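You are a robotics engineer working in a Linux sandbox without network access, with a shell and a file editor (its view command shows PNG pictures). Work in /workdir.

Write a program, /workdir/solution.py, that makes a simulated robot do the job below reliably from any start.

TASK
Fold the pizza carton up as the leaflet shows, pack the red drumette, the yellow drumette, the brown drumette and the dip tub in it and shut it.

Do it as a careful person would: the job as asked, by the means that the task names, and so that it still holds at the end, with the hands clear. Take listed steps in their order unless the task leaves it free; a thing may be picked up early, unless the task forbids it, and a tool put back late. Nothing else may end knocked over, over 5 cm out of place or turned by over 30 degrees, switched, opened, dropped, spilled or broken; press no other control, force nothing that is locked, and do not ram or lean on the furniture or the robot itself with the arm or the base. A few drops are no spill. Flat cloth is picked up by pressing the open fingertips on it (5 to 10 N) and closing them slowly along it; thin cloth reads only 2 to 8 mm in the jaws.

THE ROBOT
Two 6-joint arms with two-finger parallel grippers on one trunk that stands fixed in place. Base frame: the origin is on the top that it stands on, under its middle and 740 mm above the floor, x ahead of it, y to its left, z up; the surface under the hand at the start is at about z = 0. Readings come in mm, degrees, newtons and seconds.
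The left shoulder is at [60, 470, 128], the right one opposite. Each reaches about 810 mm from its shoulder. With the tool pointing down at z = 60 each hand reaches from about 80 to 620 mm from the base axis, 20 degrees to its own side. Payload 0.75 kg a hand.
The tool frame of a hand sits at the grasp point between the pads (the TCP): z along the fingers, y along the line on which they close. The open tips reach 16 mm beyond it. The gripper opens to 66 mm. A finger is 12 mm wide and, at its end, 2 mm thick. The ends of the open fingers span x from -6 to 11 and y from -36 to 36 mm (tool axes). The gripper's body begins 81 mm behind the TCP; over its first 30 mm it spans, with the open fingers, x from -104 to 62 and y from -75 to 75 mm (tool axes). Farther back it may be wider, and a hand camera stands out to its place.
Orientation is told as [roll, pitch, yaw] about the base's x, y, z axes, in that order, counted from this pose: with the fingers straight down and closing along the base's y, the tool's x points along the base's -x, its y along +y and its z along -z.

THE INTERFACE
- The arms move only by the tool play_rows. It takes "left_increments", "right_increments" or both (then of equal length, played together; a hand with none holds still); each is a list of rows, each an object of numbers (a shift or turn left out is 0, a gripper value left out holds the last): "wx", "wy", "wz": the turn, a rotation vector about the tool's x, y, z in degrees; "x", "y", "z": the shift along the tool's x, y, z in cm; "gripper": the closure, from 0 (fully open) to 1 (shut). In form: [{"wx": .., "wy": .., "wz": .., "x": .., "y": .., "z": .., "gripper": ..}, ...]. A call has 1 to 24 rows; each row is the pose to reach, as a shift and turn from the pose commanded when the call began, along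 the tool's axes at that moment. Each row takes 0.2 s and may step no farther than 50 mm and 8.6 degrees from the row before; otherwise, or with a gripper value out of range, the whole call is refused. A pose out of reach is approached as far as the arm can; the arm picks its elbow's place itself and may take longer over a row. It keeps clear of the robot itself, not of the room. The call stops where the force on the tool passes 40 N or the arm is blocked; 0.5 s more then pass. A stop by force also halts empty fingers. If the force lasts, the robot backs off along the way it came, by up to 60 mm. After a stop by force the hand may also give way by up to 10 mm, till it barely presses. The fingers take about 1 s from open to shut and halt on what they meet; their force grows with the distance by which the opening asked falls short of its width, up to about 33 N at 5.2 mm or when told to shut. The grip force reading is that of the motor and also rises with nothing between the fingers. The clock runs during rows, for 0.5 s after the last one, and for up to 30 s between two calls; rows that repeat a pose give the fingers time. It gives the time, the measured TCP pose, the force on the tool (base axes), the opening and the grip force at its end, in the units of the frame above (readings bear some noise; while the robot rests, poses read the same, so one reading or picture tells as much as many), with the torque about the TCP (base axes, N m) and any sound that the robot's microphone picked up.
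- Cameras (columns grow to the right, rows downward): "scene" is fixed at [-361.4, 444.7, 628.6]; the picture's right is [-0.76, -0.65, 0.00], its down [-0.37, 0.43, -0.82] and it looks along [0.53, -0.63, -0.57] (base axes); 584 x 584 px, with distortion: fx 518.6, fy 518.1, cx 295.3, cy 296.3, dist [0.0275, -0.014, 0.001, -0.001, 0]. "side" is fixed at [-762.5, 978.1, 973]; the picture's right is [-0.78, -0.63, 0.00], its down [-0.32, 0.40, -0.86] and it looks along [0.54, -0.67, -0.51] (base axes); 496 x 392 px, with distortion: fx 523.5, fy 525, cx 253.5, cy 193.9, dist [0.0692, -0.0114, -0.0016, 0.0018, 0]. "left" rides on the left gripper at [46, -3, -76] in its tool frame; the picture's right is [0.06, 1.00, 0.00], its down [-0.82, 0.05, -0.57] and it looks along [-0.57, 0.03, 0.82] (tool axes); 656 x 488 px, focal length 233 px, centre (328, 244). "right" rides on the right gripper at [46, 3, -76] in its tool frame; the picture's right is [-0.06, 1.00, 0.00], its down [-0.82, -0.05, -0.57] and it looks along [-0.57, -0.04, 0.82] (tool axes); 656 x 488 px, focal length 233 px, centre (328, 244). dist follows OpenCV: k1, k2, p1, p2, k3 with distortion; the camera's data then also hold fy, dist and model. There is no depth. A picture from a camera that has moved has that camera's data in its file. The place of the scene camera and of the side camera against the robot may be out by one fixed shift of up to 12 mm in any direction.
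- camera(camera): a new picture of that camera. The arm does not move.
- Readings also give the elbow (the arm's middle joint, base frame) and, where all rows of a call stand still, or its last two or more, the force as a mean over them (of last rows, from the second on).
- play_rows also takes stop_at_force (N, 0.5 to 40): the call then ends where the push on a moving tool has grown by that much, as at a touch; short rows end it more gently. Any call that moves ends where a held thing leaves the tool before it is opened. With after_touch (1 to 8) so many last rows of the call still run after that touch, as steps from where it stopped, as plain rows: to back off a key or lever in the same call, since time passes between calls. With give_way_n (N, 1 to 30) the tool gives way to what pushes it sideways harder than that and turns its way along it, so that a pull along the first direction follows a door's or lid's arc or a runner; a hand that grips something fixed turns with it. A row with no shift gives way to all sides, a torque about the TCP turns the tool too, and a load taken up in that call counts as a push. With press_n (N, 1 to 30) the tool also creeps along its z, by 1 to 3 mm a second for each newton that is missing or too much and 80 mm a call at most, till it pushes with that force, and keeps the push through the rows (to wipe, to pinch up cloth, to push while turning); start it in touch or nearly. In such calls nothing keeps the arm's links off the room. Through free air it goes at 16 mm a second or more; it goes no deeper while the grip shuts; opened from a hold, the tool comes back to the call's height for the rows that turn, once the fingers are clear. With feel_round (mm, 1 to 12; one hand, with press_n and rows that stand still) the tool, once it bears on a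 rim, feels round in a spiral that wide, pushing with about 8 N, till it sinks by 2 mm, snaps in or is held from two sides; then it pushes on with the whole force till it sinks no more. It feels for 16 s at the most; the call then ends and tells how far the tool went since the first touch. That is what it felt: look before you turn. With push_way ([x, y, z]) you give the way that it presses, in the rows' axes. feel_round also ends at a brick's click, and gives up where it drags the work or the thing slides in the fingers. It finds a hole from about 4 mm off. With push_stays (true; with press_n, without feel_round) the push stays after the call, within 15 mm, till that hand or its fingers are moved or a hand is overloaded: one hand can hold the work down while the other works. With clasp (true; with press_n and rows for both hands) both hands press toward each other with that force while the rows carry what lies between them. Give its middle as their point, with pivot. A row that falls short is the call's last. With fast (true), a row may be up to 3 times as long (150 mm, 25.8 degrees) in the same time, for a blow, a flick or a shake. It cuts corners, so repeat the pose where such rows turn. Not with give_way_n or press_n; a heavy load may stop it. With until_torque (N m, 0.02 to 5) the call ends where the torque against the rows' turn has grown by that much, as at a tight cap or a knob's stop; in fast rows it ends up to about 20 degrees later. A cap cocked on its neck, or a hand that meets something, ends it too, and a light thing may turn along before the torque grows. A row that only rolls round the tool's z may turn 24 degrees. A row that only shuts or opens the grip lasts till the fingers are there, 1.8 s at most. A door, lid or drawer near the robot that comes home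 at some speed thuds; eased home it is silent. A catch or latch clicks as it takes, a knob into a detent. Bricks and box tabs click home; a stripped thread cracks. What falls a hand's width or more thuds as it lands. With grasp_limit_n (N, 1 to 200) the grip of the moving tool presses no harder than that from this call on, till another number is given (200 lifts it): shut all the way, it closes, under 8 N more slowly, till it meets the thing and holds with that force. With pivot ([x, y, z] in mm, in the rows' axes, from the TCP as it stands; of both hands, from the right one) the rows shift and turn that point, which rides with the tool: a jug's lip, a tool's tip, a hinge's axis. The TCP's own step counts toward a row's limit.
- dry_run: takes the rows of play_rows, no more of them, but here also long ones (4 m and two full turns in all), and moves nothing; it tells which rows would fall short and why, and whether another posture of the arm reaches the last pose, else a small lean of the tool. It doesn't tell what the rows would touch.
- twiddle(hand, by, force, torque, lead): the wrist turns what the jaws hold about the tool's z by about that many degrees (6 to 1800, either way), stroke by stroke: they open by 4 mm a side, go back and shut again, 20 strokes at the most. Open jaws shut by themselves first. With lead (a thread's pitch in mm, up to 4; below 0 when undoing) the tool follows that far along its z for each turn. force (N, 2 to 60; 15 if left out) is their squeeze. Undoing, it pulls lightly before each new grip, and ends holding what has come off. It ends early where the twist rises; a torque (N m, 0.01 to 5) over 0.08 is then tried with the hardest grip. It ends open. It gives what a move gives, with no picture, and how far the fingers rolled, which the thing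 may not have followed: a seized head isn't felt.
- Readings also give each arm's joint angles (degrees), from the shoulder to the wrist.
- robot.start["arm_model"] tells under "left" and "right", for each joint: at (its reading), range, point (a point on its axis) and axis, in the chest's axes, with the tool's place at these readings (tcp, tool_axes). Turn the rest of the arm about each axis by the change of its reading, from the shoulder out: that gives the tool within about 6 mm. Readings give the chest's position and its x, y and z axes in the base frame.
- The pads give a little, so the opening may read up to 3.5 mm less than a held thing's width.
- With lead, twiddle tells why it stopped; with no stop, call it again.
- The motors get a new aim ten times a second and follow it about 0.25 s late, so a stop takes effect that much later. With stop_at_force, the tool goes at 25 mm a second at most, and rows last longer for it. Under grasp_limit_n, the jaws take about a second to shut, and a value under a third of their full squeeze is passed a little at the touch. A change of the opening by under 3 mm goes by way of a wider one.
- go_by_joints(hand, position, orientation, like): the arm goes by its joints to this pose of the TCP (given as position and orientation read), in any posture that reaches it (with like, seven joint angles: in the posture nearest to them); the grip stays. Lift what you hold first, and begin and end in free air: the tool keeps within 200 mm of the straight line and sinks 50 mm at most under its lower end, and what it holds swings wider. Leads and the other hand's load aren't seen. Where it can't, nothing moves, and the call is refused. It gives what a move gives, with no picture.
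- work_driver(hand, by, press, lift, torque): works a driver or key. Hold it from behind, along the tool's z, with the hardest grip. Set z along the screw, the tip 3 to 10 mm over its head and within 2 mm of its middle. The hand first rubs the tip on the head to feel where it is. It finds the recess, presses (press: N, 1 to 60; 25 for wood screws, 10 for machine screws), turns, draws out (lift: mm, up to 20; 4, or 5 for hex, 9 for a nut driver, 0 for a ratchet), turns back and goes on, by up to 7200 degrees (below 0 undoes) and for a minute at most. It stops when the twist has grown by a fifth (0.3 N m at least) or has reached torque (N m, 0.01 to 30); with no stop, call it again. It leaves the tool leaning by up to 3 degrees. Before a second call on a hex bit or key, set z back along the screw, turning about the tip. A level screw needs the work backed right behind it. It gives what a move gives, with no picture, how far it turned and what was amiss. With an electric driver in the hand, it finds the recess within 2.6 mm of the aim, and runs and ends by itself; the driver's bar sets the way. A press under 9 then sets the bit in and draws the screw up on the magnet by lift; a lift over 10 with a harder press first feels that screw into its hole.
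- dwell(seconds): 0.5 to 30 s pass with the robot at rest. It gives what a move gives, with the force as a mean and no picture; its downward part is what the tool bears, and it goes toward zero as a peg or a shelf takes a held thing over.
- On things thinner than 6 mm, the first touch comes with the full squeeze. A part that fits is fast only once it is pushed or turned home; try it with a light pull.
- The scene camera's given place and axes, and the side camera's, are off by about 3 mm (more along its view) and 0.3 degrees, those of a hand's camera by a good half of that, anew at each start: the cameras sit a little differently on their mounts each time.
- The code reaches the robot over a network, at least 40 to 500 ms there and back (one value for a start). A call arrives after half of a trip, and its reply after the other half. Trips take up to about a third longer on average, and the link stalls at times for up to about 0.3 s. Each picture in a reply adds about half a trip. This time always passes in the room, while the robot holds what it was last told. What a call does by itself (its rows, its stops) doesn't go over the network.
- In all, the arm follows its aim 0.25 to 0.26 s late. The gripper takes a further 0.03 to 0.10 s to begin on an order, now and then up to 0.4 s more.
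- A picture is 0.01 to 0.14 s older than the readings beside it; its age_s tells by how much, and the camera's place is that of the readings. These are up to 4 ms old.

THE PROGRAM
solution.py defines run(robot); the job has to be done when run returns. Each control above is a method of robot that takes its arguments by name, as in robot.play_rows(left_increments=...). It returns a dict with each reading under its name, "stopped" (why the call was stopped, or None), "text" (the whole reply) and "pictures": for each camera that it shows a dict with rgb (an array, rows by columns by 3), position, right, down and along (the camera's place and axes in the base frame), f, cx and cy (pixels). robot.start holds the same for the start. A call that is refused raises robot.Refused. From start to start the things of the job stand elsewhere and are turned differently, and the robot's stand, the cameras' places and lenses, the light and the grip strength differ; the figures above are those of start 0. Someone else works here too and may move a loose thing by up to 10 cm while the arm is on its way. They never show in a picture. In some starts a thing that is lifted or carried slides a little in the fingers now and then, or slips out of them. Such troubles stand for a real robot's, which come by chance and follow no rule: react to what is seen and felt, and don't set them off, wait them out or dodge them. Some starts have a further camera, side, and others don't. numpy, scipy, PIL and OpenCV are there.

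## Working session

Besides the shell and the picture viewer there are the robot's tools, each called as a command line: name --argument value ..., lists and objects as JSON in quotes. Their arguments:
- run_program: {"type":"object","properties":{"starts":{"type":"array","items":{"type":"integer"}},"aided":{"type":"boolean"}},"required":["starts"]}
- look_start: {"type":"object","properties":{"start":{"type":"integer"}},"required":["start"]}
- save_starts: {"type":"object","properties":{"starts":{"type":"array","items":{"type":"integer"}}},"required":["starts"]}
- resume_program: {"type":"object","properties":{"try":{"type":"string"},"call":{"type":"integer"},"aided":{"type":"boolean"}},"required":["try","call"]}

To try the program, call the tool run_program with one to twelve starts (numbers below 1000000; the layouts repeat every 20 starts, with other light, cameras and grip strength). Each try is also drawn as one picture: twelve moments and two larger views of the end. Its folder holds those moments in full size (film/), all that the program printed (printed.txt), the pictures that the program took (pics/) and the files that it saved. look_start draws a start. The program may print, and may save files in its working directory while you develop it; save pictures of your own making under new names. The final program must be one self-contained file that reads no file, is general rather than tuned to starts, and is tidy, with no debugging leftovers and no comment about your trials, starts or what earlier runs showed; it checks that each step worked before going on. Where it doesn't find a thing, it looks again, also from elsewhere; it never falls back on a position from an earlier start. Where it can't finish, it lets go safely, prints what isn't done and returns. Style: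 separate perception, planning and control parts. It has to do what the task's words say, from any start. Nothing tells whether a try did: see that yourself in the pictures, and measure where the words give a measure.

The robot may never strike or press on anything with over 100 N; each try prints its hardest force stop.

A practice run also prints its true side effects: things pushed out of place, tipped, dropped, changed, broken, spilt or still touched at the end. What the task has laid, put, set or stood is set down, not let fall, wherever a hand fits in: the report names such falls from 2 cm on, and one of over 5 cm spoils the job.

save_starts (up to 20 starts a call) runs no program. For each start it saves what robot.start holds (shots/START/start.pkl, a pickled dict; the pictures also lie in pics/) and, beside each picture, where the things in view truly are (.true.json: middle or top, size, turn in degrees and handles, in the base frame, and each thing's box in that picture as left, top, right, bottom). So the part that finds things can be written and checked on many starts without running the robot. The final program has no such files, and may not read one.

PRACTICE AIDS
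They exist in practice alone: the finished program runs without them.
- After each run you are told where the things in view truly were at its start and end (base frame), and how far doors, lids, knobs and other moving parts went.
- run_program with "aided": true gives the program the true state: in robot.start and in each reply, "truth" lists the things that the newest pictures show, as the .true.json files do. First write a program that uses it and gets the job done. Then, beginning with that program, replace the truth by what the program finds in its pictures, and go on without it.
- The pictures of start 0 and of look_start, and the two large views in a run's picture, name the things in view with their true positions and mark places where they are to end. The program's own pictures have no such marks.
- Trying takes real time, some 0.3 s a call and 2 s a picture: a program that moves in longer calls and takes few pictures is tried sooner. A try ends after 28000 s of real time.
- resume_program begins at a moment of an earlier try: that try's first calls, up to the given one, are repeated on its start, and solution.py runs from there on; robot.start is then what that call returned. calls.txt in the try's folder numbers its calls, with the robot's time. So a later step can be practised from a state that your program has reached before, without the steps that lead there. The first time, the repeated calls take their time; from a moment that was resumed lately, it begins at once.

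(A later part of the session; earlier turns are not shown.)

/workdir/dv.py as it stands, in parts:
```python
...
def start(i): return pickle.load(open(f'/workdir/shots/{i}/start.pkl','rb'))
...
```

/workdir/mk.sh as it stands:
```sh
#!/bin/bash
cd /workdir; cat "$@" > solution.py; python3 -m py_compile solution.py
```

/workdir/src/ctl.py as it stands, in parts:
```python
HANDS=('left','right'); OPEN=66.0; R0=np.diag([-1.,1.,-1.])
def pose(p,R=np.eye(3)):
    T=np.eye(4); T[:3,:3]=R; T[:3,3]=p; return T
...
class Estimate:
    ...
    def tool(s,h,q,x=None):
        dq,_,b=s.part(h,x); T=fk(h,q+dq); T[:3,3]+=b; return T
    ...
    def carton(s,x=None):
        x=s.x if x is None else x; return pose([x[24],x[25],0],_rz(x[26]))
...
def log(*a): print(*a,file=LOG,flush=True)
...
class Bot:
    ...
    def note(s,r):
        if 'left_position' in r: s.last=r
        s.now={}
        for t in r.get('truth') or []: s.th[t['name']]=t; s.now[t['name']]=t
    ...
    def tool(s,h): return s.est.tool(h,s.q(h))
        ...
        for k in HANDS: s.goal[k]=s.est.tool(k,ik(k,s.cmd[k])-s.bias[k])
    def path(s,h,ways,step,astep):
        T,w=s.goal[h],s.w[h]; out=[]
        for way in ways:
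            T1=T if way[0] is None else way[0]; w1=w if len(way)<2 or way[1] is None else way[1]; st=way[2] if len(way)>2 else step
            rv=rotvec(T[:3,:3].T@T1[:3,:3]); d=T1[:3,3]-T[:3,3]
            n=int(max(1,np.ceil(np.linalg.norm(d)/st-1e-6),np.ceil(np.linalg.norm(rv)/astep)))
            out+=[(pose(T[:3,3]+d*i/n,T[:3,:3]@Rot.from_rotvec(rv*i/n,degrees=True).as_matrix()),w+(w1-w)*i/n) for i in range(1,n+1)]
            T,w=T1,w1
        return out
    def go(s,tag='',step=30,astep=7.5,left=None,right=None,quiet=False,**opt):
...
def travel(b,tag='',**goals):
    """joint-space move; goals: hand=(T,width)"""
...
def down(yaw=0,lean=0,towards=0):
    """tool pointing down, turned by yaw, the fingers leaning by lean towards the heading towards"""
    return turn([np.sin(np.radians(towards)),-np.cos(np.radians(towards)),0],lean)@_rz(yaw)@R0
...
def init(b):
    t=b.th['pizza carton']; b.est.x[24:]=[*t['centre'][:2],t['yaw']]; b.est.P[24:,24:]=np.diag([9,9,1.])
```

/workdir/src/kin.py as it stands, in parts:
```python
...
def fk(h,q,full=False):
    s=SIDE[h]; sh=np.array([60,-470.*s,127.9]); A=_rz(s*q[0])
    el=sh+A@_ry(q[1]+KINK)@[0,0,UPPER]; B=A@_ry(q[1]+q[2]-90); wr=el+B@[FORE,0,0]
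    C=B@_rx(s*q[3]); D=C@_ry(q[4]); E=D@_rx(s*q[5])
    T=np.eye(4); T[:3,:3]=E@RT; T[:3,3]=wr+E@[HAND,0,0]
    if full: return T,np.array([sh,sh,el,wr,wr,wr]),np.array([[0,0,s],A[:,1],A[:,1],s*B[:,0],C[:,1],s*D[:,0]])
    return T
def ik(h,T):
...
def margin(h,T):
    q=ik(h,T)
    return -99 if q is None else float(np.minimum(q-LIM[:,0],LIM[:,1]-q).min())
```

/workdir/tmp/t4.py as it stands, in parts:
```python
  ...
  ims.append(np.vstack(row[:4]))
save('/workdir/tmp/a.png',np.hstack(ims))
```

run_program --starts '[17]' --aided true

```text
start 17: the program ran to its end; ended at 103 s after 58 calls; force stops 0; side effects: none; picture: runs/012_start17/film.png
truly, at the start (base frame, mm): pizza carton middle [142.0, -191.0, 2.0], turned -159.0 degrees; red drumette middle [309.0, 193.0, 18.0], turned -4.0 degrees; pizza carton inside top [143.0, -193.0, 3.0], turned -159.0 degrees; yellow drumette middle [309.0, 130.0, 19.0], turned 178.0 degrees; brown drumette middle [310.0, 70.0, 18.0], turned 4.0 degrees; dip tub middle [354.0, -98.0, 17.0], turned -83.0 degrees; leaflet middle [525.0, -262.0, 133.0], turned -99.0 degrees; oblong dish middle [310.0, 131.0, 6.0], turned 0.0 degrees; pizza carton left back ear middle [289.0, -254.0, 2.0], turned to 0.0 degrees (shut 90.0, open 0.0); pizza carton left side middle [251.0, -150.0, 2.0], turned to 0.0 degrees (shut 90.0, open 0.0); pizza carton left lid wing middle [319.0, -359.0, 2.0], turned to 0.0 degrees (shut 90.0, open 0.0); pizza carton left front ear middle [211.0, -45.0, 2.0], turned to -0.0 degrees (shut 90.0, open 0.0); pizza carton back wall middle [181.0, -295.0, 2.0], turned to -0.0 degrees (shut 90.0, open 0.0); pizza carton lid middle [219.0, -394.0, 2.0], turned to 0.0 degrees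 (shut 90.0, open 0.0); pizza carton inner wall middle [84.0, -37.0, 2.0], turned to 0.0 degrees (shut 90.0, open 0.0); pizza carton wall top middle [94.0, -62.0, 2.0], turned to -0.0 degrees (shut 90.0, open 0.0)
truly, at the end (base frame, mm): pizza carton middle [142.0, -191.0, 2.0], turned -159.0 degrees; red drumette middle [309.0, 193.0, 18.0], turned -4.0 degrees; pizza carton inside top [143.0, -193.0, 3.0], turned -159.0 degrees; yellow drumette middle [309.0, 130.0, 19.0], turned 178.0 degrees; brown drumette middle [310.0, 70.0, 18.0], turned 4.0 degrees; dip tub middle [354.0, -98.0, 17.0], turned -83.0 degrees; pizza carton back wall middle [181.0, -295.0, 2.0], turned to -0.0 degrees (shut 90.0, open 0.0); pizza carton inner wall middle [84.0, -37.0, 2.0], turned to 0.0 degrees (shut 90.0, open 0.0); pizza carton left front ear middle [211.0, -45.0, 2.0], turned to -0.0 degrees (shut 90.0, open 0.0); pizza carton wall top middle [94.0, -62.0, 2.0], turned to -0.0 degrees (shut 90.0, open 0.0); pizza carton front wall middle [103.0, -88.0, 2.0], turned to -0.0 degrees (shut 90.0, open 0.0); pizza carton left back ear middle [289.0, -254.0, 2.0], turned to 0.0 degrees (shut 90.0, open 0.0); pizza carton left side middle [251.0, -150.0, 2.0], turned to 0.0 degrees (shut 90.0, open 0.0); pizza carton right back ear middle [73.0, -335.0, 2.0], turned to 0.0 degrees (shut 90.0, open 0.0); pizza carton right side middle [34.0, -232.0, 2.0], turned to 0.0 degrees (shut 90.0, open 0.0); pizza carton lid middle [219.0, -394.0, 2.0], turned to 0.0 degrees (shut 90.0, open 0.0)
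truly, parts that move: pizza carton left back ear turns from 90 (shut) to 0 (open) degrees: 0 at the start, 0 to 0 on the way, 0 at the end; pizza carton left side turns from 90 (shut) to 0 (open) degrees: 0 at the start, 0 to 0 on the way, 0 at the end; pizza carton left lid wing turns from 90 (shut) to 0 (open) degrees: 0 at the start, 0 to 0 on the way, 0 at the end; pizza carton left front ear turns from 90 (shut) to 0 (open) degrees: -0 at the start, -0 to -0 on the way, -0 at the end; pizza carton back wall turns from 90 (shut) to 0 (open) degrees: -0 at the start, -0 to -0 on the way, -0 at the end; pizza carton lid turns from 90 (shut) to 0 (open) degrees: 0 at the start, 0 to 0 on the way, 0 at the end; pizza carton inner wall turns from 90 (shut) to 0 (open) degrees: 0 at the start, 0 to 0 on the way, 0 at the end; pizza carton wall top turns from 90 (shut) to 0 (open) degrees: -0 at the start, -0 to -0 on the way, -0 at the end
```

```bash
cd /workdir; cat runs/012_start17/log.txt; cat > tmp/t5.py <<'E'
import pickle,numpy as np
np.set_printoptions(precision=2,suppress=True,linewidth=200)
J=pickle.load(open('/workdir/runs/012_start17/J.pkl','rb'))
for h in('left','right'):
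    C=np.array([j[1] for j in J if j[0]==h]); Q=np.array([j[2] for j in J if j[0]==h]); Q0=np.array([j[3] for j in J if j[0]==h])
    print(h,C.mean(0))
    for k in range(6):
        d=C[:,k]-Q0[:,k]; e=C[:,k]-Q[:,k]; o=np.argsort(d)
        print(k,' '.join(f'{d[i]:.1f}:{e[i]:.2f}' for i in o[::2]))
E
python3 tmp/t5.py
```

```text
2 look right q0.47 n59 m4.4 d[5.2 -2.3 -3.4 0.7 2.2 2.9] carton[143.2 -193.4 -159.4] C[142, -191, 2] y-159 
4 look right q0.53 n52 m1.7 d[0.7 1.0 0.7 -0.1 -0.1 0.2] carton[143.4 -193.5 -159.7] C[142, -191, 2] y-159 
6 look right q0.54 n59 m1.9 d[0.8 -0.3 0.5 -0.2 0.0 0.0] carton[143.3 -194.1 -159.6] C[142, -191, 2] y-159 
9 look left q0.48 n63 m1.9 d[1.3 -1.9 -3.0 0.3 -0.8 3.0] carton[142.6 -193.5 -159.4] C[142, -191, 2] y-159 
11 look left q0.51 n50 m1.0 d[0.1 0.5 0.3 -0.1 0.2 0.1] carton[142.9 -193.4 -159.6] C[142, -191, 2] y-159 
13 look left q0.45 n51 m1.3 d[-0.6 -0.1 0.4 -0.1 0.1 -0.1] carton[142.8 -193.3 -159.6] C[142, -191, 2] y-159 
[-0.3 0.1 -0.1 1.5 -0.6 1.4 0.5 0.6 0.1 0.4 -0.9 -0.1 0.5 0.2 0.0 -3.3 0.3 0.5 0.1 -0.7 0.0 -0.8 1.9 -0.1 142.8 -193.3 -159.6]
left [ 81.83   9.44 105.31 -10.41  42.31  16.86]
0 -6.8:-0.53 -5.6:-0.38 -3.6:-0.56 -3.2:-0.44 -2.5:-0.25 -1.7:-0.52 -1.3:-0.66 -0.9:-0.42 -0.6:-0.33 -0.3:-0.26 -0.1:-0.45 0.1:-0.13 0.1:-0.21 0.1:0.09 0.2:-0.08 0.7:-0.01 1.1:-0.04 1.2:-0.19 1.5:0.05 1.9:0.06 3.4:-0.26 4.8:0.07 5.7:0.09
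1 -9.2:-1.20 -3.3:-1.03 -2.9:-0.99 -2.2:-1.47 -1.5:-1.22 -1.0:-1.06 -0.9:-0.96 -0.7:-0.67 -0.5:-0.58 -0.4:-0.41 -0.3:-0.26 -0.2:-0.03 -0.1:-0.04 0.4:0.38 0.4:0.40 0.5:0.57 0.6:0.57 0.9:0.59 1.2:0.79 1.4:0.76 1.8:0.69 3.0:0.71 4.6:0.61
2 -9.2:-0.46 -8.4:-0.69 -7.9:-1.15 -4.8:-0.72 -3.1:-0.33 -2.6:-0.25 -1.6:-0.48 -1.4:-0.56 -1.2:-0.74 -1.0:-0.51 -0.7:-0.68 -0.7:-0.53 -0.1:-0.13 0.4:0.12 0.8:0.45 1.4:0.04 1.5:0.48 2.0:0.44 2.6:0.43 3.8:0.17 4.8:0.43 9.0:0.65 16.4:0.14
3 -29.9:0.65 -11.9:0.65 -8.2:0.12 -6.0:0.86 -4.5:0.53 -3.1:1.10 -2.6:0.51 -2.2:0.61 -1.1:1.23 -0.2:0.95 0.2:1.34 0.6:1.00 0.9:0.84 2.0:1.11 3.0:1.21 4.5:0.76 5.0:0.98 6.3:1.33 7.8:1.46 8.1:1.75 9.2:1.62 11.6:1.63 24.8:1.00
4 -20.0:-0.06 -12.6:-0.11 -8.7:-0.72 -5.5:-0.43 -3.9:0.09 -3.2:-0.59 -2.8:-0.27 -1.8:-0.47 -1.2:-0.06 -0.7:0.00 -0.6:-0.22 -0.1:0.16 0.5:0.00 0.7:0.10 2.9:0.06 3.0:0.15 3.6:0.11 4.6:-0.37 5.0:0.10 8.0:0.31 8.7:0.19 11.6:0.36 12.5:0.26
5 -26.2:-0.73 -13.8:-1.68 -10.8:-1.28 -8.6:-0.70 -6.6:-0.63 -5.7:-1.42 -5.4:-0.58 -4.6:-0.91 -2.1:-1.08 -1.6:-0.81 -1.2:-0.84 -0.4:-0.80 0.2:-0.94 0.4:-0.24 0.5:-0.04 2.2:-0.92 2.9:-0.26 3.3:-1.20 4.8:-0.71 7.9:-0.10 10.7:-0.85 15.9:-0.41 57.6:-0.13
right [ 66.72 -15.09 129.41   2.43  66.11  25.04]
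0 -21.2:-0.45 -12.2:-0.34 -8.3:-0.49 -4.7:-0.07 -1.8:-0.40 -1.5:-0.34 -1.2:-0.31 -0.8:-0.10 -0.4:0.01 -0.1:-0.22 0.1:-0.10 0.3:0.18 0.5:0.29 0.7:-0.18 1.6:0.13 1.6:-0.14 2.8:0.16 3.6:0.35 4.5:-0.10 5.3:-0.11 5.5:0.16 8.0:-0.13 14.5:-0.17
1 -7.1:-0.31 -5.2:-0.33 -4.0:-0.46 -3.1:-0.47 -1.9:-0.96 -1.5:-0.54 -1.1:-0.67 -0.8:-0.51 -0.0:-0.02 0.1:0.13 0.2:0.11 0.3:0.24 0.4:0.31 0.6:0.57 0.9:0.81 1.2:0.79 1.5:0.89 2.1:0.79 2.4:0.95 4.0:0.94 4.2:0.93 4.6:0.97 12.9:1.03
2 -9.8:-0.92 -5.0:-0.73 -3.3:-0.62 -2.7:-0.87 -1.7:-0.82 -1.1:-0.84 -0.9:-0.54 -0.7:-0.65 -0.3:-0.30 -0.1:-0.09 0.1:0.02 0.2:0.10 0.2:-0.06 0.3:-0.08 0.9:0.16 1.0:0.46 1.3:-0.07 1.9:-0.01 2.1:0.30 2.4:0.09 2.8:0.14 5.1:0.09 7.8:0.39
3 -13.4:0.41 -8.8:0.34 -5.0:0.82 -3.7:0.36 -3.5:0.50 -2.4:0.73 -1.5:0.24 -1.3:0.48 -0.9:0.18 -0.6:0.31 0.1:0.65 0.2:0.38 0.8:0.49 1.0:0.87 1.1:0.71 1.2:0.70 1.7:0.66 2.4:0.56 3.6:0.50 5.4:0.66 6.1:0.86 10.0:0.73 20.1:0.72
4 -16.6:-0.16 -9.2:-0.27 -5.0:-0.08 -3.9:-0.18 -2.6:0.09 -2.2:0.04 -1.7:-0.39 -1.1:-0.19 -0.9:-0.15 -0.6:0.02 -0.3:0.25 -0.2:-0.05 0.2:0.18 0.6:0.06 0.8:0.74 1.1:0.32 1.2:0.46 1.3:0.73 2.2:1.01 2.8:0.44 5.3:0.52 7.6:0.47 11.6:0.29
5 -20.1:-0.54 -18.9:-0.81 -7.1:-0.63 -3.5:-0.92 -3.2:-0.69 -2.3:-0.58 -2.2:-0.40 -2.1:-0.41 -1.5:-0.25 -1.0:-0.09 -0.6:-0.10 -0.1:-0.23 0.9:-0.02 1.4:0.30 1.4:-0.18 2.1:-0.49 2.5:-0.22 2.7:0.01 3.4:-0.44 6.6:0.05 9.8:0.01 12.2:-0.57 20.8:-0.50
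```

```bash
cd /workdir; python3 -c "
import dv,numpy as np
for i in range(20):
    s=dv.start(i); print(i,s['left_position'],s['left_orientation'],s['right_position'],s['right_orientation'])
print(dv.start(0).keys()); print(dv.start(0)['text'][:1500])
"; cat exp/e4.py; sed -n 1,60p runs/009_start0/log.txt | cut -c1-220
```

```text
0 [340.4, 98.5, 205.8] [0.7, 0.4, 0.0] [358.8, -215.1, 206.9] [-0.4, 0.4, 0.1]
1 [334.0, 118.0, 205.2] [0.6, 0.5, -0.1] [365.7, -203.1, 206.8] [-0.5, 0.4, 0.1]
2 [308.5, 283.0, 332.2] [0.3, 0.4, -0.1] [290.1, -11.9, 204.6] [-0.6, 0.4, 0.2]
3 [290.3, -5.7, 204.4] [0.8, 0.4, 0.0] [301.8, -290.0, 331.4] [-0.3, 0.3, 0.1]
4 [337.3, 108.6, 245.0] [0.6, 0.5, 0.0] [376.3, -182.9, 206.9] [-0.5, 0.4, 0.1]
5 [352.1, 40.5, 204.8] [0.8, 0.5, -0.1] [275.4, -223.3, 302.9] [-0.5, 0.4, 0.0]
6 [301.6, 186.2, 293.4] [0.5, 0.4, 0.0] [282.4, -65.9, 269.9] [-0.7, 0.4, 0.1]
7 [350.6, 51.0, 204.6] [0.7, 0.5, -0.1] [322.3, -267.3, 285.6] [-0.3, 0.4, 0.1]
8 [290.0, -10.7, 204.5] [0.8, 0.4, 0.0] [291.1, -301.1, 336.6] [-0.3, 0.3, 0.0]
9 [289.6, 0.5, 204.3] [0.8, 0.4, 0.0] [289.0, -421.5, 311.3] [-0.2, 0.3, 0.1]
10 [347.0, 71.6, 205.3] [0.7, 0.5, 0.0] [295.0, -196.3, 299.0] [-0.5, 0.3, 0.0]
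11 [349.0, 60.0, 205.5] [0.6, 0.5, -0.1] [315.5, -326.8, 250.6] [-0.3, 0.4, 0.1]
12 [289.3, 14.3, 204.7] [0.8, 0.4, -0.1] [299.9, -292.0, 318.8] [-0.3, 0.3, 0.1]
13 [289.9, -8.2, 204.8] [0.8, 0.4, -0.1] [324.7, -359.9, 314.3] [-0.3, 0.6, 0.1]
14 [396.5, 470.2, 255.1] [0.1, 0.5, -0.2] [276.3, -415.4, 260.4] [-0.2, 0.3, 0.0]
15 [378.8, 177.4, 206.7] [0.5, 0.5, 0.0] [334.2, -116.3, 240.8] [-0.6, 0.5, 0.1]
16 [342.7, 90.9, 204.9] [0.7, 0.5, 0.0] [408.1, -346.8, 248.4] [-0.2, 0.5, 0.3]
17 [342.7, 90.1, 205.4] [0.7, 0.5, -0.1] [357.9, -215.7, 206.9] [-0.4, 0.6, 0.1]
18 [328.0, 133.2, 228.9] [0.5, 0.4, 0.0] [310.8, -169.3, 207.4] [-0.4, 0.3, -0.3]
19 [334.3, 252.2, 278.8] [0.4, 0.5, 0.0] [289.3, -22.7, 227.9] [-0.7, 0.3, 0.2]
dict_keys(['stopped', 'text', 'time_s', 'left_position', 'left_orientation', 'left_wrist_force', 'left_wrist_torque', 'left_opening', 'left_gripper_force', 'left_joint angles', 'left_elbow', 'right_position', 'right_orientation', 'right_wrist_force', 'right_wrist_torque', 'right_opening', 'right_gripper_force', 'right_joint angles', 'right_elbow', 'chest position', 'chest axes', 'pictures', 'arm_model'])
time_s: 0.0
left_position: [340.4, 98.5, 205.8]
left_orientation: [0.7, 0.4, 0.0]
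left_wrist_force: [0.4, -0.2, 0.5]
left_wrist_torque: [-0.03, -0.02, 0.0]
left_opening: 65.7
left_gripper_force: 0.1
left_joint angles: [53.0, 22.4, 0.0, 63.3, 0.0, 95.2, 52.9]
left_elbow: [162.9, 334.5, 383.5]
right_position: [358.8, -215.1, 206.9]
right_orientation: [-0.4, 0.4, 0.1]
right_wrist_force: [0.2, -0.6, 0.1]
right_wrist_torque: [-0.03, 0.02, -0.02]
right_opening: 66.1
right_gripper_force: 0.1
right_joint angles: [40.5, 6.9, 0.0, 85.4, 0.0, 88.4, 40.4]
right_elbow: [134.3, -410.5, 418.7]
chest position: [-0.1, 0.1, 127.9]
chest axes: [[1.0, 0.0, 0.0], [0.0, 1.0, 0.0], [0.0, 0.0, 1.0]]
def run(robot):
    b=Bot(robot)
    c,yaw=b.frame()
    W=lambda x,y,z: c+Rz(yaw)@np.array([x,y,z],float)
    Rb=Rz(yaw-180+90)@ori2R([0,0,0])
    out=Rz(yaw)@np.array([1,0,0.]); ax=np.cross(out,[0,0,1])  # +rotation raises the outer finger
    sg=np.sign(Rb[:,1]@out)
    def pose(tip,phi,w):
        R=rot(ax,phi)@Rb
        return (tip-R@np.array([0,-sg*w/2,16]),R,1-w/66)
    off=np.array([0,-2,0]); d=87
    b.go('above',right=[([150,-230,200],None),(W(110,0,150),Rb,0)])
    b.cam('right')
    phi=-15
    b.go('down',right=[pose(W(d,0,30)+off,phi,66),pose(W(d,0,-1)+off,phi,66)+(8,)])
    b.cam('right')
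    for phi,w in ((-15,52),(-10,52),(-5,52),(0,52),(5,48),(10,48),(15,48),(20,48),(20,66),(20,66),(0,66),(0,50),(0,40),(0,30),(0,66),(0,20),(0,10),(0,0),(0,66),(0,66)):
        b.go(f'p{phi} w{w}',right=[pose(W(d+(-3 if w<45 else 0),0,-1)+off,phi,w),(None,None),(None,None)])
        if (phi,w) in ((20,48),(0,30),(0,0)): b.cam('right')
    b.go('wait',right=[(None,None)]*24)
    b.go('wait',right=[(None,None)]*24)
    b.cam('scene')
1 above R[-72.8 -180.8 148.9] e[4.8 -4.4 -1.1] r[-0.3 -1.3 -0.6] F[2.8 -4.1 -0.4] o66.1 C[32, -186, 2] y175 t0  
2 cam right C[32, -186, 2] y175 t0 
3 down R[-89.0 -173.5 17.9] e[1.5 3.8 12.0] r[1.3 -0.4 0.1] F[0.9 -7.4 28.8] o65.3 C[28, -185, 19] y175 t6 RS-14 RBE2  
4 cam right C[28, -185, 18] y175 t6 RS-14 RBE2 
5 p-15 w52 R[-91.4 -173.3 17.9] e[-7.6 4.6 10.2] r[2.0 0.5 0.5] F[-9.5 -1.6 25.7] o55.3 C[29, -185, 10] y175 t2 RS-18 RFE1 RBE2  
6 p-10 w52 R[-89.7 -173.0 18.1] e[-6.8 4.9 7.9] r[1.5 0.2 0.3] F[-8.3 -0.8 20.2] o55.3 C[30, -185, 6] y175 t1 RS-13 RFE1 RBE2  
7 p-5 w52 R[-87.7 -173.0 18.8] e[-5.8 5.0 6.1] r[1.6 -0.1 0.3] F[-7.9 2.4 18.0] o54.4 C[30, -185, 4] y174 t1 RS-8 RFE1 RBE2  
8 p0 w52 R[-85.0 -173.0 19.0] e[-4.4 5.2 4.0] r[1.8 -0.4 0.2] F[-7.5 4.5 13.5] o53.1 C[30, -185, 2] y174 t0 RS-1 RFE1 RBE2  
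9 p5 w48 R[-80.3 -173.0 21.1] e[-3.2 5.5 4.1] r[1.5 -0.3 0.4] F[-8.4 3.3 11.8] o47.2 C[30, -185, 2] y174 t0 RFE1 RBE2  
10 p10 w48 R[-77.7 -173.0 22.8] e[-2.3 5.6 3.9] r[1.4 -0.4 0.1] F[-5.7 5.2 13.1] o47.1 C[30, -185, 2] y174 t0 RFE1 RBE1  
11 p15 w48 R[-75.3 -173.2 24.6] e[-1.7 5.6 3.9] r[1.3 -0.6 0.1] F[-3.7 3.4 14.1] o47.2 C[30, -185, 2] y174 t0 RFE1 RBE1  
12 p20 w48 R[-72.4 -173.5 26.0] e[-0.7 5.4 3.8] r[1.0 -0.6 -0.0] F[-2.1 2.2 13.7] o47.2 C[30, -185, 2] y174 t0 RFE1 RBE1  
13 cam right C[30, -185, 2] y174 t0 RFE1 RBE1 
14 p20 w66 R[-77.2 -173.4 29.4] e[2.9 4.8 4.1] r[1.3 -0.4 -0.2] F[0.5 3.0 12.9] o65.0 C[34, -186, 2] y174 t0 RFE1 RBE1  
15 p20 w66 R[-77.3 -173.4 29.5] e[2.8 4.8 4.2] r[1.3 -0.5 -0.2] F[0.1 2.0 10.9] o65.3 C[34, -186, 2] y174 t0 RFE1 RBE1  
16 p0 w66 R[-85.3 -175.2 18.5] e[2.2 2.3 3.5] r[1.1 -0.4 0.1] F[-1.3 -1.6 8.1] o65.3 C[36, -188, 2] y174 t0 RFE1 RBE1  
17 p0 w50 R[-83.0 -175.1 18.4] e[-3.4 3.1 3.4] r[0.8 -0.4 -0.1] F[-8.4 1.7 15.8] o53.1 C[37, -188, 2] y174 t0 RFE1 RBE1  
18 p0 w40 R[-78.0 -173.9 19.0] e[-6.4 5.0 4.0] r[1.3 -0.1 0.1] F[-8.0 2.2 15.5] o41.7 C[42, -187, 2] y174 t0 RFE1 RBE1  
19 p0 w30 R[-71.5 -174.0 18.8] e[-4.9 5.4 3.8] r[1.1 0.0 0.2] F[-8.2 4.0 13.5] o30.5 C[49, -188, 2] y174 t0 RFE1 RBE1  
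20 cam right C[49, -188, 2] y174 t0 RFE1 RBE1 
21 p0 w66 R[-83.8 -176.2 18.3] e[3.7 1.3 3.3] r[1.1 -0.7 0.2] F[-1.3 -2.3 11.3] o65.4 C[44, -189, 2] y174 t0 RFE1 RBE1  
22 p0 w20 R[-65.4 -175.4 19.0] e[-3.8 4.4 4.0] r[1.2 0.2 0.2] F[-6.9 3.7 15.7] o20.8 C[63, -188, 2] y175 t0 RFE1 RBE1  
23 p0 w10 R[-62.0 -176.2 19.0] e[-5.3 4.0 4.0] r[1.3 -0.0 0.2] F[-8.4 5.6 14.0] o10.5 C[68, -189, 2] y174 t0 RFE1 RBE1  
24 p0 w0 R[-57.1 -175.9 18.9] e[-5.4 4.8 3.9] r[1.2 -0.0 0.1] F[-9.1 3.7 14.4] o0.0 C[73, -189, 2] y174 t0 RFE1 RBE1  
25 cam right C[73, -189, 2] y174 t0 RFE1 RBE1 
26 p0 w66 R[-73.7 -175.2 19.3] e[13.8 2.3 4.3] r[1.3 -1.1 -0.2] F[-2.0 1.7 3.9] o43.9 C[38, -185, 2] y175 t0 RS-2 RFE1 RBE1  {'stopped': 'stopped in row 4 (right hand): the force on the tool passed its limit at 40 N (the
time_s: 32.1

27 p0 w66 R[-82.2 -176.6 18.5] e[5.3 0.9 3.5] r[0.5 -0.0 -0.3] F[4.0 -3.0 4.4] o65.9 C[36, -186, 2] y176 t0 RFE1 RBE1  {'stops so far': '1, the hardest at 40 N'}
28 wait R[-83.5 -176.5 18.6] e[4.0 1.0 3.6] r[0.5 0.1 -0.3] F[3.0 -2.7 3.2] o65.9 C[34, -186, 2] y176 t0 RFE1 RBE1  {'stops so far': '1, the hardest at 40 N'}
29 wait R[-84.0 -176.4 18.6] e[3.5 1.1 3.6] r[0.4 0.2 -0.3] F[3.4 -1.8 5.1] o65.9 C[34, -186, 2] y176 t0 RFE1 RBE1  {'stops so far': '1, the hardest at 40 N'}
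30 cam scene C[34, -186, 2] y176 t0 RFE1 RBE1 
```

```bash
cd /workdir; python3 - <<'E'
s=open('src/ctl.py').read()
s=s.replace("    def path(s,h,ways","""    def anchor(s,h):
        p=np.round(np.array(s.last[h+'_position'])+[0,0,5],1)
        s.note(s.r.go_by_joints(hand=h,position=[float(x) for x in p],orientation=[0,0,0])); s.n+=1
        s.cmd[h]=pose(p,R0); s.goal[h]=s.est.tool(h,ik(h,s.cmd[h])); log(s.n,'anchor',p,s.last[h+'_position'],s.last[h+'_orientation'])
    def path(s,h,ways""")
open('src/ctl.py','w').write(s)
E
cat > exp/e6.py <<'E'
import pickle
def run(robot):
    b=Bot(robot); init(b); C=b.est.carton()
    for h in HANDS: log(b.last[h+'_position']); b.anchor(h)
    rng=np.random.default_rng(1); data=[]
    def rnd(h):
        while True:
            p=rng.uniform([60,-60,110],[280,130,170]) if h=='left' else rng.uniform([0,-330,90],[250,-230,150])
            if h=='left' and p[0]<150: continue
            T=pose(p,down(rng.uniform(-100,100) if h=='left' else rng.uniform(-30,150),rng.uniform(0,30),rng.uniform(-150,-30) if h=='left' else rng.uniform(0,360)))
            if margin(h,T)>8 and ik(h,T)[4]>25: return T
    for i in range(16):
        G={h:rnd(h) for h in HANDS}; travel(b,**{h:(G[h],) for h in HANDS}); data+=[j+('far',) for j in b.J[-2:]]
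        for k in range(3):
            sc=rng.choice([6,12,20])
            W={h:[(pose(G[h][:3,3]+rng.uniform(-1,1,3)*sc,Rot.from_rotvec(rng.uniform(-.2,.2,3)*sc,degrees=True).as_matrix()@G[h][:3,:3]),)]+[(None,)] for h in HANDS}
            try: b.go(quiet=True,step=4,astep=1.5,**W); data+=[j+('near',) for j in b.J[-2:]]
            except RuntimeError: pass
    pickle.dump(data,open('J.pkl','wb'))
E
./mk.sh src/kin.py src/vis0.py src/vis1.py src/ctl.py exp/e6.py
```

```text
(no output)
```

run_program --starts '[17,37]' --aided true

```text
start 17: the program ran to its end; ended at 151 s after 67 calls; force stops 0; side effects: none; picture: runs/013_start17/film.png
truly, at the start (base frame, mm): pizza carton middle [142.0, -191.0, 2.0], turned -159.0 degrees; red drumette middle [309.0, 193.0, 18.0], turned -4.0 degrees; pizza carton inside top [143.0, -193.0, 3.0], turned -159.0 degrees; yellow drumette middle [309.0, 130.0, 19.0], turned 178.0 degrees; brown drumette middle [310.0, 70.0, 18.0], turned 4.0 degrees; dip tub middle [354.0, -98.0, 17.0], turned -83.0 degrees; leaflet middle [525.0, -262.0, 133.0], turned -99.0 degrees; oblong dish middle [310.0, 131.0, 6.0], turned 0.0 degrees; pizza carton left back ear middle [289.0, -254.0, 2.0], turned to 0.0 degrees (shut 90.0, open 0.0); pizza carton left side middle [251.0, -150.0, 2.0], turned to 0.0 degrees (shut 90.0, open 0.0); pizza carton left lid wing middle [319.0, -359.0, 2.0], turned to 0.0 degrees (shut 90.0, open 0.0); pizza carton left front ear middle [211.0, -45.0, 2.0], turned to -0.0 degrees (shut 90.0, open 0.0); pizza carton back wall middle [181.0, -295.0, 2.0], turned to -0.0 degrees (shut 90.0, open 0.0); pizza carton lid middle [219.0, -394.0, 2.0], turned to 0.0 degrees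 (shut 90.0, open 0.0); pizza carton inner wall middle [84.0, -37.0, 2.0], turned to 0.0 degrees (shut 90.0, open 0.0); pizza carton wall top middle [94.0, -62.0, 2.0], turned to -0.0 degrees (shut 90.0, open 0.0)
truly, at the end (base frame, mm): pizza carton middle [142.0, -191.0, 2.0], turned -159.0 degrees; red drumette middle [309.0, 193.0, 18.0], turned -4.0 degrees; pizza carton inside top [143.0, -193.0, 3.0], turned -159.0 degrees; yellow drumette middle [309.0, 130.0, 19.0], turned 178.0 degrees; brown drumette middle [310.0, 70.0, 18.0], turned 4.0 degrees; dip tub middle [354.0, -98.0, 17.0], turned -83.0 degrees; pizza carton right side middle [34.0, -232.0, 2.0], turned to 0.0 degrees (shut 90.0, open 0.0); oblong dish middle [310.0, 131.0, 6.0], turned 0.0 degrees; pizza carton right back ear middle [73.0, -335.0, 2.0], turned to 0.0 degrees (shut 90.0, open 0.0); pizza carton right front ear middle [-5.0, -127.0, 2.0], turned to -0.0 degrees (shut 90.0, open 0.0); pizza carton left front ear middle [211.0, -45.0, 2.0], turned to -0.0 degrees (shut 90.0, open 0.0); pizza carton back wall middle [181.0, -295.0, 2.0], turned to -0.0 degrees (shut 90.0, open 0.0); pizza carton front wall middle [103.0, -88.0, 2.0], turned to -0.0 degrees (shut 90.0, open 0.0); pizza carton wall top middle [94.0, -62.0, 2.0], turned to -0.0 degrees (shut 90.0, open 0.0); pizza carton inner wall middle [84.0, -37.0, 2.0], turned to 0.0 degrees (shut 90.0, open 0.0); pizza carton right lid wing middle [121.0, -434.0, 2.0], turned to 0.0 degrees (shut 90.0, open 0.0)
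truly, parts that move: pizza carton left back ear turns from 90 (shut) to 0 (open) degrees: 0 at the start, 0 to 0 on the way, 0 at the end; pizza carton left side turns from 90 (shut) to 0 (open) degrees: 0 at the start, 0 to 0 on the way, 0 at the end; pizza carton left lid wing turns from 90 (shut) to 0 (open) degrees: 0 at the start, 0 to 0 on the way, 0 at the end; pizza carton left front ear turns from 90 (shut) to 0 (open) degrees: -0 at the start, -0 to -0 on the way, -0 at the end; pizza carton back wall turns from 90 (shut) to 0 (open) degrees: -0 at the start, -0 to -0 on the way, -0 at the end; pizza carton lid turns from 90 (shut) to 0 (open) degrees: 0 at the start, 0 to 0 on the way, 0 at the end; pizza carton inner wall turns from 90 (shut) to 0 (open) degrees: 0 at the start, 0 to 0 on the way, 0 at the end; pizza carton wall top turns from 90 (shut) to 0 (open) degrees: -0 at the start, -0 to -0 on the way, -0 at the end

start 37: the program ran to its end; ended at 159 s after 67 calls; force stops 0; side effects: none; picture: runs/013_start37/film.png
truly, at the start (base frame, mm): pizza carton middle [142.0, -191.0, 2.0], turned -159.0 degrees; red drumette middle [309.0, 193.0, 18.0], turned -4.0 degrees; pizza carton inside top [143.0, -193.0, 3.0], turned -159.0 degrees; yellow drumette middle [309.0, 130.0, 19.0], turned 178.0 degrees; brown drumette middle [310.0, 70.0, 18.0], turned 4.0 degrees; dip tub middle [354.0, -98.0, 17.0], turned -83.0 degrees; oblong dish middle [310.0, 131.0, 6.0], turned 0.0 degrees; pizza carton left side middle [251.0, -150.0, 2.0], turned to 0.0 degrees (shut 90.0, open 0.0); pizza carton left front ear middle [211.0, -45.0, 2.0], turned to -0.0 degrees (shut 90.0, open 0.0); pizza carton left back ear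 middle [289.0, -254.0, 2.0], turned to 0.0 degrees (shut 90.0, open 0.0); leaflet middle [525.0, -262.0, 133.0], turned -99.0 degrees; pizza carton back wall middle [181.0, -295.0, 2.0], turned to -0.0 degrees (shut 90.0, open 0.0); pizza carton left lid wing middle [319.0, -359.0, 2.0], turned to 0.0 degrees (shut 90.0, open 0.0); pizza carton front wall middle [103.0, -88.0, 2.0], turned to -0.0 degrees (shut 90.0, open 0.0); pizza carton inner wall middle [84.0, -37.0, 2.0], turned to 0.0 degrees (shut 90.0, open 0.0); pizza carton wall top middle [94.0, -62.0, 2.0], turned to -0.0 degrees (shut 90.0, open 0.0)
truly, at the end (base frame, mm): pizza carton middle [142.0, -191.0, 2.0], turned -159.0 degrees; red drumette middle [309.0, 193.0, 18.0], turned -4.0 degrees; pizza carton inside top [143.0, -193.0, 3.0], turned -159.0 degrees; yellow drumette middle [309.0, 130.0, 19.0], turned 178.0 degrees; brown drumette middle [310.0, 70.0, 18.0], turned 4.0 degrees; dip tub middle [354.0, -98.0, 17.0], turned -83.0 degrees; pizza carton right side middle [34.0, -232.0, 2.0], turned to 0.0 degrees (shut 90.0, open 0.0); oblong dish middle [310.0, 131.0, 6.0], turned 0.0 degrees; pizza carton right back ear middle [73.0, -335.0, 2.0], turned to 0.0 degrees (shut 90.0, open 0.0); pizza carton right front ear middle [-5.0, -127.0, 2.0], turned to -0.0 degrees (shut 90.0, open 0.0); pizza carton left front ear middle [211.0, -45.0, 2.0], turned to -0.0 degrees (shut 90.0, open 0.0); pizza carton back wall middle [181.0, -295.0, 2.0], turned to -0.0 degrees (shut 90.0, open 0.0); pizza carton front wall middle [103.0, -88.0, 2.0], turned to -0.0 degrees (shut 90.0, open 0.0); pizza carton wall top middle [94.0, -62.0, 2.0], turned to -0.0 degrees (shut 90.0, open 0.0); pizza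 carton inner wall middle [84.0, -37.0, 2.0], turned to 0.0 degrees (shut 90.0, open 0.0); pizza carton right lid wing middle [121.0, -434.0, 2.0], turned to 0.0 degrees (shut 90.0, open 0.0)
truly, parts that move: pizza carton left side turns from 90 (shut) to 0 (open) degrees: 0 at the start, 0 to 0 on the way, 0 at the end; pizza carton left front ear turns from 90 (shut) to 0 (open) degrees: -0 at the start, -0 to -0 on the way, -0 at the end; pizza carton left back ear turns from 90 (shut) to 0 (open) degrees: 0 at the start, 0 to 0 on the way, 0 at the end; pizza carton back wall turns from 90 (shut) to 0 (open) degrees: -0 at the start, -0 to -0 on the way, -0 at the end; pizza carton left lid wing turns from 90 (shut) to 0 (open) degrees: 0 at the start, 0 to 0 on the way, 0 at the end; pizza carton front wall turns from 90 (shut) to 0 (open) degrees: -0 at the start, -0 to -0 on the way, -0 at the end; pizza carton inner wall turns from 90 (shut) to 0 (open) degrees: 0 at the start, 0 to 0 on the way, 0 at the end; pizza carton wall top turns from 90 (shut) to 0 (open) degrees: -0 at the start, -0 to -0 on the way, -0 at the end
```

```bash
cd /workdir; cat runs/013_start*/log.txt; cat > tmp/t5.py <<'E'
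import pickle,numpy as np
exec(open('/workdir/src/kin.py').read())
np.set_printoptions(precision=2,suppress=True,linewidth=200)
def feats(h,q):
    T,P,A=fk(h,q,True); g=np.array([0,0,-1.])
    pts=[(P[0]+P[2])/2,(P[2]+P[3])/2,(P[3]+T[:3,3])/2]
    return np.array([[np.cross(p-P[j],g)@A[j]/300 if j<lim else 0 for p,lim in zip(pts,(2,3,6))] for j in range(6)])
for run in ('17','37'):
  J=pickle.load(open(f'/workdir/runs/013_start{run}/J.pkl','rb'))
  for h in('left','right'):
   for kind in('near','far'):
    D=[j for j in J if j[0]==h and j[4]==kind]
    C=np.array([j[1] for j in D]); Q=np.array([j[2] for j in D]); Q0=np.array([j[3] for j in D]); F=np.array([feats(h,q) for q in Q])
    o=f'{run} {h:5} {kind:4} '
    for k in range(6):
        d=Q[:,k]-Q0[:,k]; e=C[:,k]-Q[:,k]; m=np.abs(d)>0.3
        A=np.c_[np.ones(len(d)),F[:,k,2],np.sign(d)][m]; x=np.linalg.lstsq(A+0,e[m],rcond=1e-2)[0]
        o+=f'| {x} {np.std(e[m]-A@x):.2f} '
    print(o)
E
python3 tmp/t5.py
```

```text
[342.7, 90.1, 205.4]
1 anchor [342.7  90.1 210.4] [343.2, 89.7, 204.4] [0.6, 0.3, -0.1]
[357.9, -215.7, 206.9]
2 anchor [ 357.9 -215.7  211.9] [357.9, -215.7, 206.9] [-0.4, 0.6, 0.1]
[349.4, 58.7, 205.1]
1 anchor [349.4  58.7 210.1] [349.8, 58.7, 203.1] [0.7, 0.4, -0.1]
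[309.8, -171.1, 257.5]
2 anchor [ 309.8 -171.1  262.5] [309.5, -171.3, 257.5] [-0.5, 0.6, 0.1]
17 left  near | [0.05 0.   0.13] 0.11 | [-0.12 -0.72  0.98] 0.13 | [-0.17 -0.23  0.43] 0.21 | [-0.01 -1.25  0.12] 0.15 | [-0.03  0.36  0.24] 0.18 | [-0.02  0.    0.19] 0.17 
17 left  far  | [0.03 0.   0.22] 0.18 | [-0.05 -0.74  0.99] 0.17 | [-0.45  0.1   0.45] 0.25 | [0.   0.31 0.19] 0.12 | [-0.12  1.46  0.2 ] 0.19 | [0.05 0.   0.24] 0.25 
17 right near | [0.06 0.   0.2 ] 0.22 | [ 0.04 -0.89  0.62] 0.18 | [-0.03 -0.28  0.44] 0.18 | [-0.   -1.45  0.16] 0.13 | [-0.01 -0.08  0.29] 0.15 | [0.09 0.   0.25] 0.29 
17 right far  | [0.03 0.   0.18] 0.20 | [ 0.16 -0.98  0.59] 0.22 | [-1.32  1.08  0.43] 0.26 | [-0.02 -3.52  0.08] 0.08 | [ 0.07 -2.5   0.31] 0.19 | [0.02 0.   0.18] 0.28 
37 left  near | [0.   0.   0.18] 0.09 | [-0.21 -0.65  1.  ] 0.12 | [ 0.55 -0.95  0.47] 0.20 | [-0.02 -0.89  0.14] 0.15 | [-0.01 -0.12  0.22] 0.20 | [0.01 0.   0.22] 0.21 
37 left  far  | [0.04 0.   0.15] 0.09 | [ 0.63 -1.19  0.98] 0.13 | [-0.74  0.34  0.4 ] 0.22 | [-0.04 -1.98  0.09] 0.15 | [-0.03  0.21  0.17] 0.15 | [0.   0.   0.24] 0.20 
37 right near | [-0.02  0.    0.16] 0.16 | [ 0.12 -0.84  0.65] 0.17 | [ 0.02 -0.37  0.43] 0.13 | [-0.02 -1.93  0.13] 0.11 | [0.07 0.46 0.24] 0.14 | [-0.04  0.    0.24] 0.18 
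37 right far  | [0.   0.   0.16] 0.20 | [-0.18 -0.54  0.57] 0.15 | [ 0.02 -0.35  0.41] 0.16 | [-0.03 -3.23  0.09] 0.09 | [-0.08 -1.54  0.18] 0.14 | [-0.07  0.    0.39] 0.22 
```

```bash
cd /workdir; cat > tmp/t5.py <<'E'
import pickle,numpy as np
exec(open('/workdir/src/kin.py').read())
np.set_printoptions(precision=3,suppress=True,linewidth=200)
def feats(h,q):
    T,P,A=fk(h,q,True); g=np.array([0,0,-1.])
    pts=[P[2],P[3],(P[3]+T[:3,3])/2]; m=(.5,.5,1.)
    return np.array([sum(w*np.cross(p-P[j],g)@A[j]/600 if j<lim else 0 for p,w,lim in zip(pts,m,(2,3,6))) for j in range(6)])
D=[]
for run in ('17','37'): D+=pickle.load(open(f'/workdir/runs/013_start{run}/J.pkl','rb'))
C=np.array([j[1] for j in D]); Q=np.array([j[2] for j in D]); Q0=np.array([j[3] for j in D]); F=np.array([feats(j[0],j[2]) for j in D])
R=np.zeros_like(Q); M=np.zeros_like(Q,bool)
for k in range(6):
    d=Q[:,k]-Q0[:,k]; e=C[:,k]-Q[:,k]; m=np.abs(d)>0.3
    A=np.c_[F[:,k],np.sign(d),np.sign(d)*np.abs(F[:,k])]; x=np.linalg.lstsq(A[m],e[m],rcond=1e-3)[0]
    R[:,k]=e-A@x; M[:,k]=m
    print(k,x,np.std(R[m,k]),F[:,k].min(),F[:,k].max())
import cv2
im=np.full((6*130,1400,3),255,np.uint8)
for k in range(6):
    for i,j in enumerate(D):
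        if M[i,k]:
            x=(Q[i,k]-Q[:,k].min())/np.ptp(Q[:,k])*1380+10
            cv2.circle(im,(int(x),int(65+130*k-R[i,k]*100)),3,[(255,0,0),(0,0,255),(255,150,0),(0,150,255)][(j[0]=='right')+2*(i>=len(D)//2)],-1)
    cv2.putText(im,f'{Q[:,k].min():.0f}..{Q[:,k].max():.0f}',(0,20+130*k),0,0.6,(0,0,0))
cv2.imwrite('/workdir/tmp/a.png',im)
E
python3 tmp/t5.py
```

```text
0 [0.    0.171 0.   ] 0.1704434688422214 0.0 0.0
1 [-1.008  0.371  0.541] 0.16413615948809152 0.20925367347527454 1.409566904745994
2 [-0.494  0.182  0.342] 0.2028246859143145 0.5817205863014286 0.786531308224276
3 [-2.499  0.129  0.294] 0.13649804952903516 -0.06832732798865176 0.0504702018885026
4 [-0.678  0.251 -0.718] 0.18166861795728978 -0.0684226884361637 0.055071617335296065
5 [-0.     0.232  0.   ] 0.23196279414878382 -1.9626019044880724e-17 2.801090546265537e-17
```

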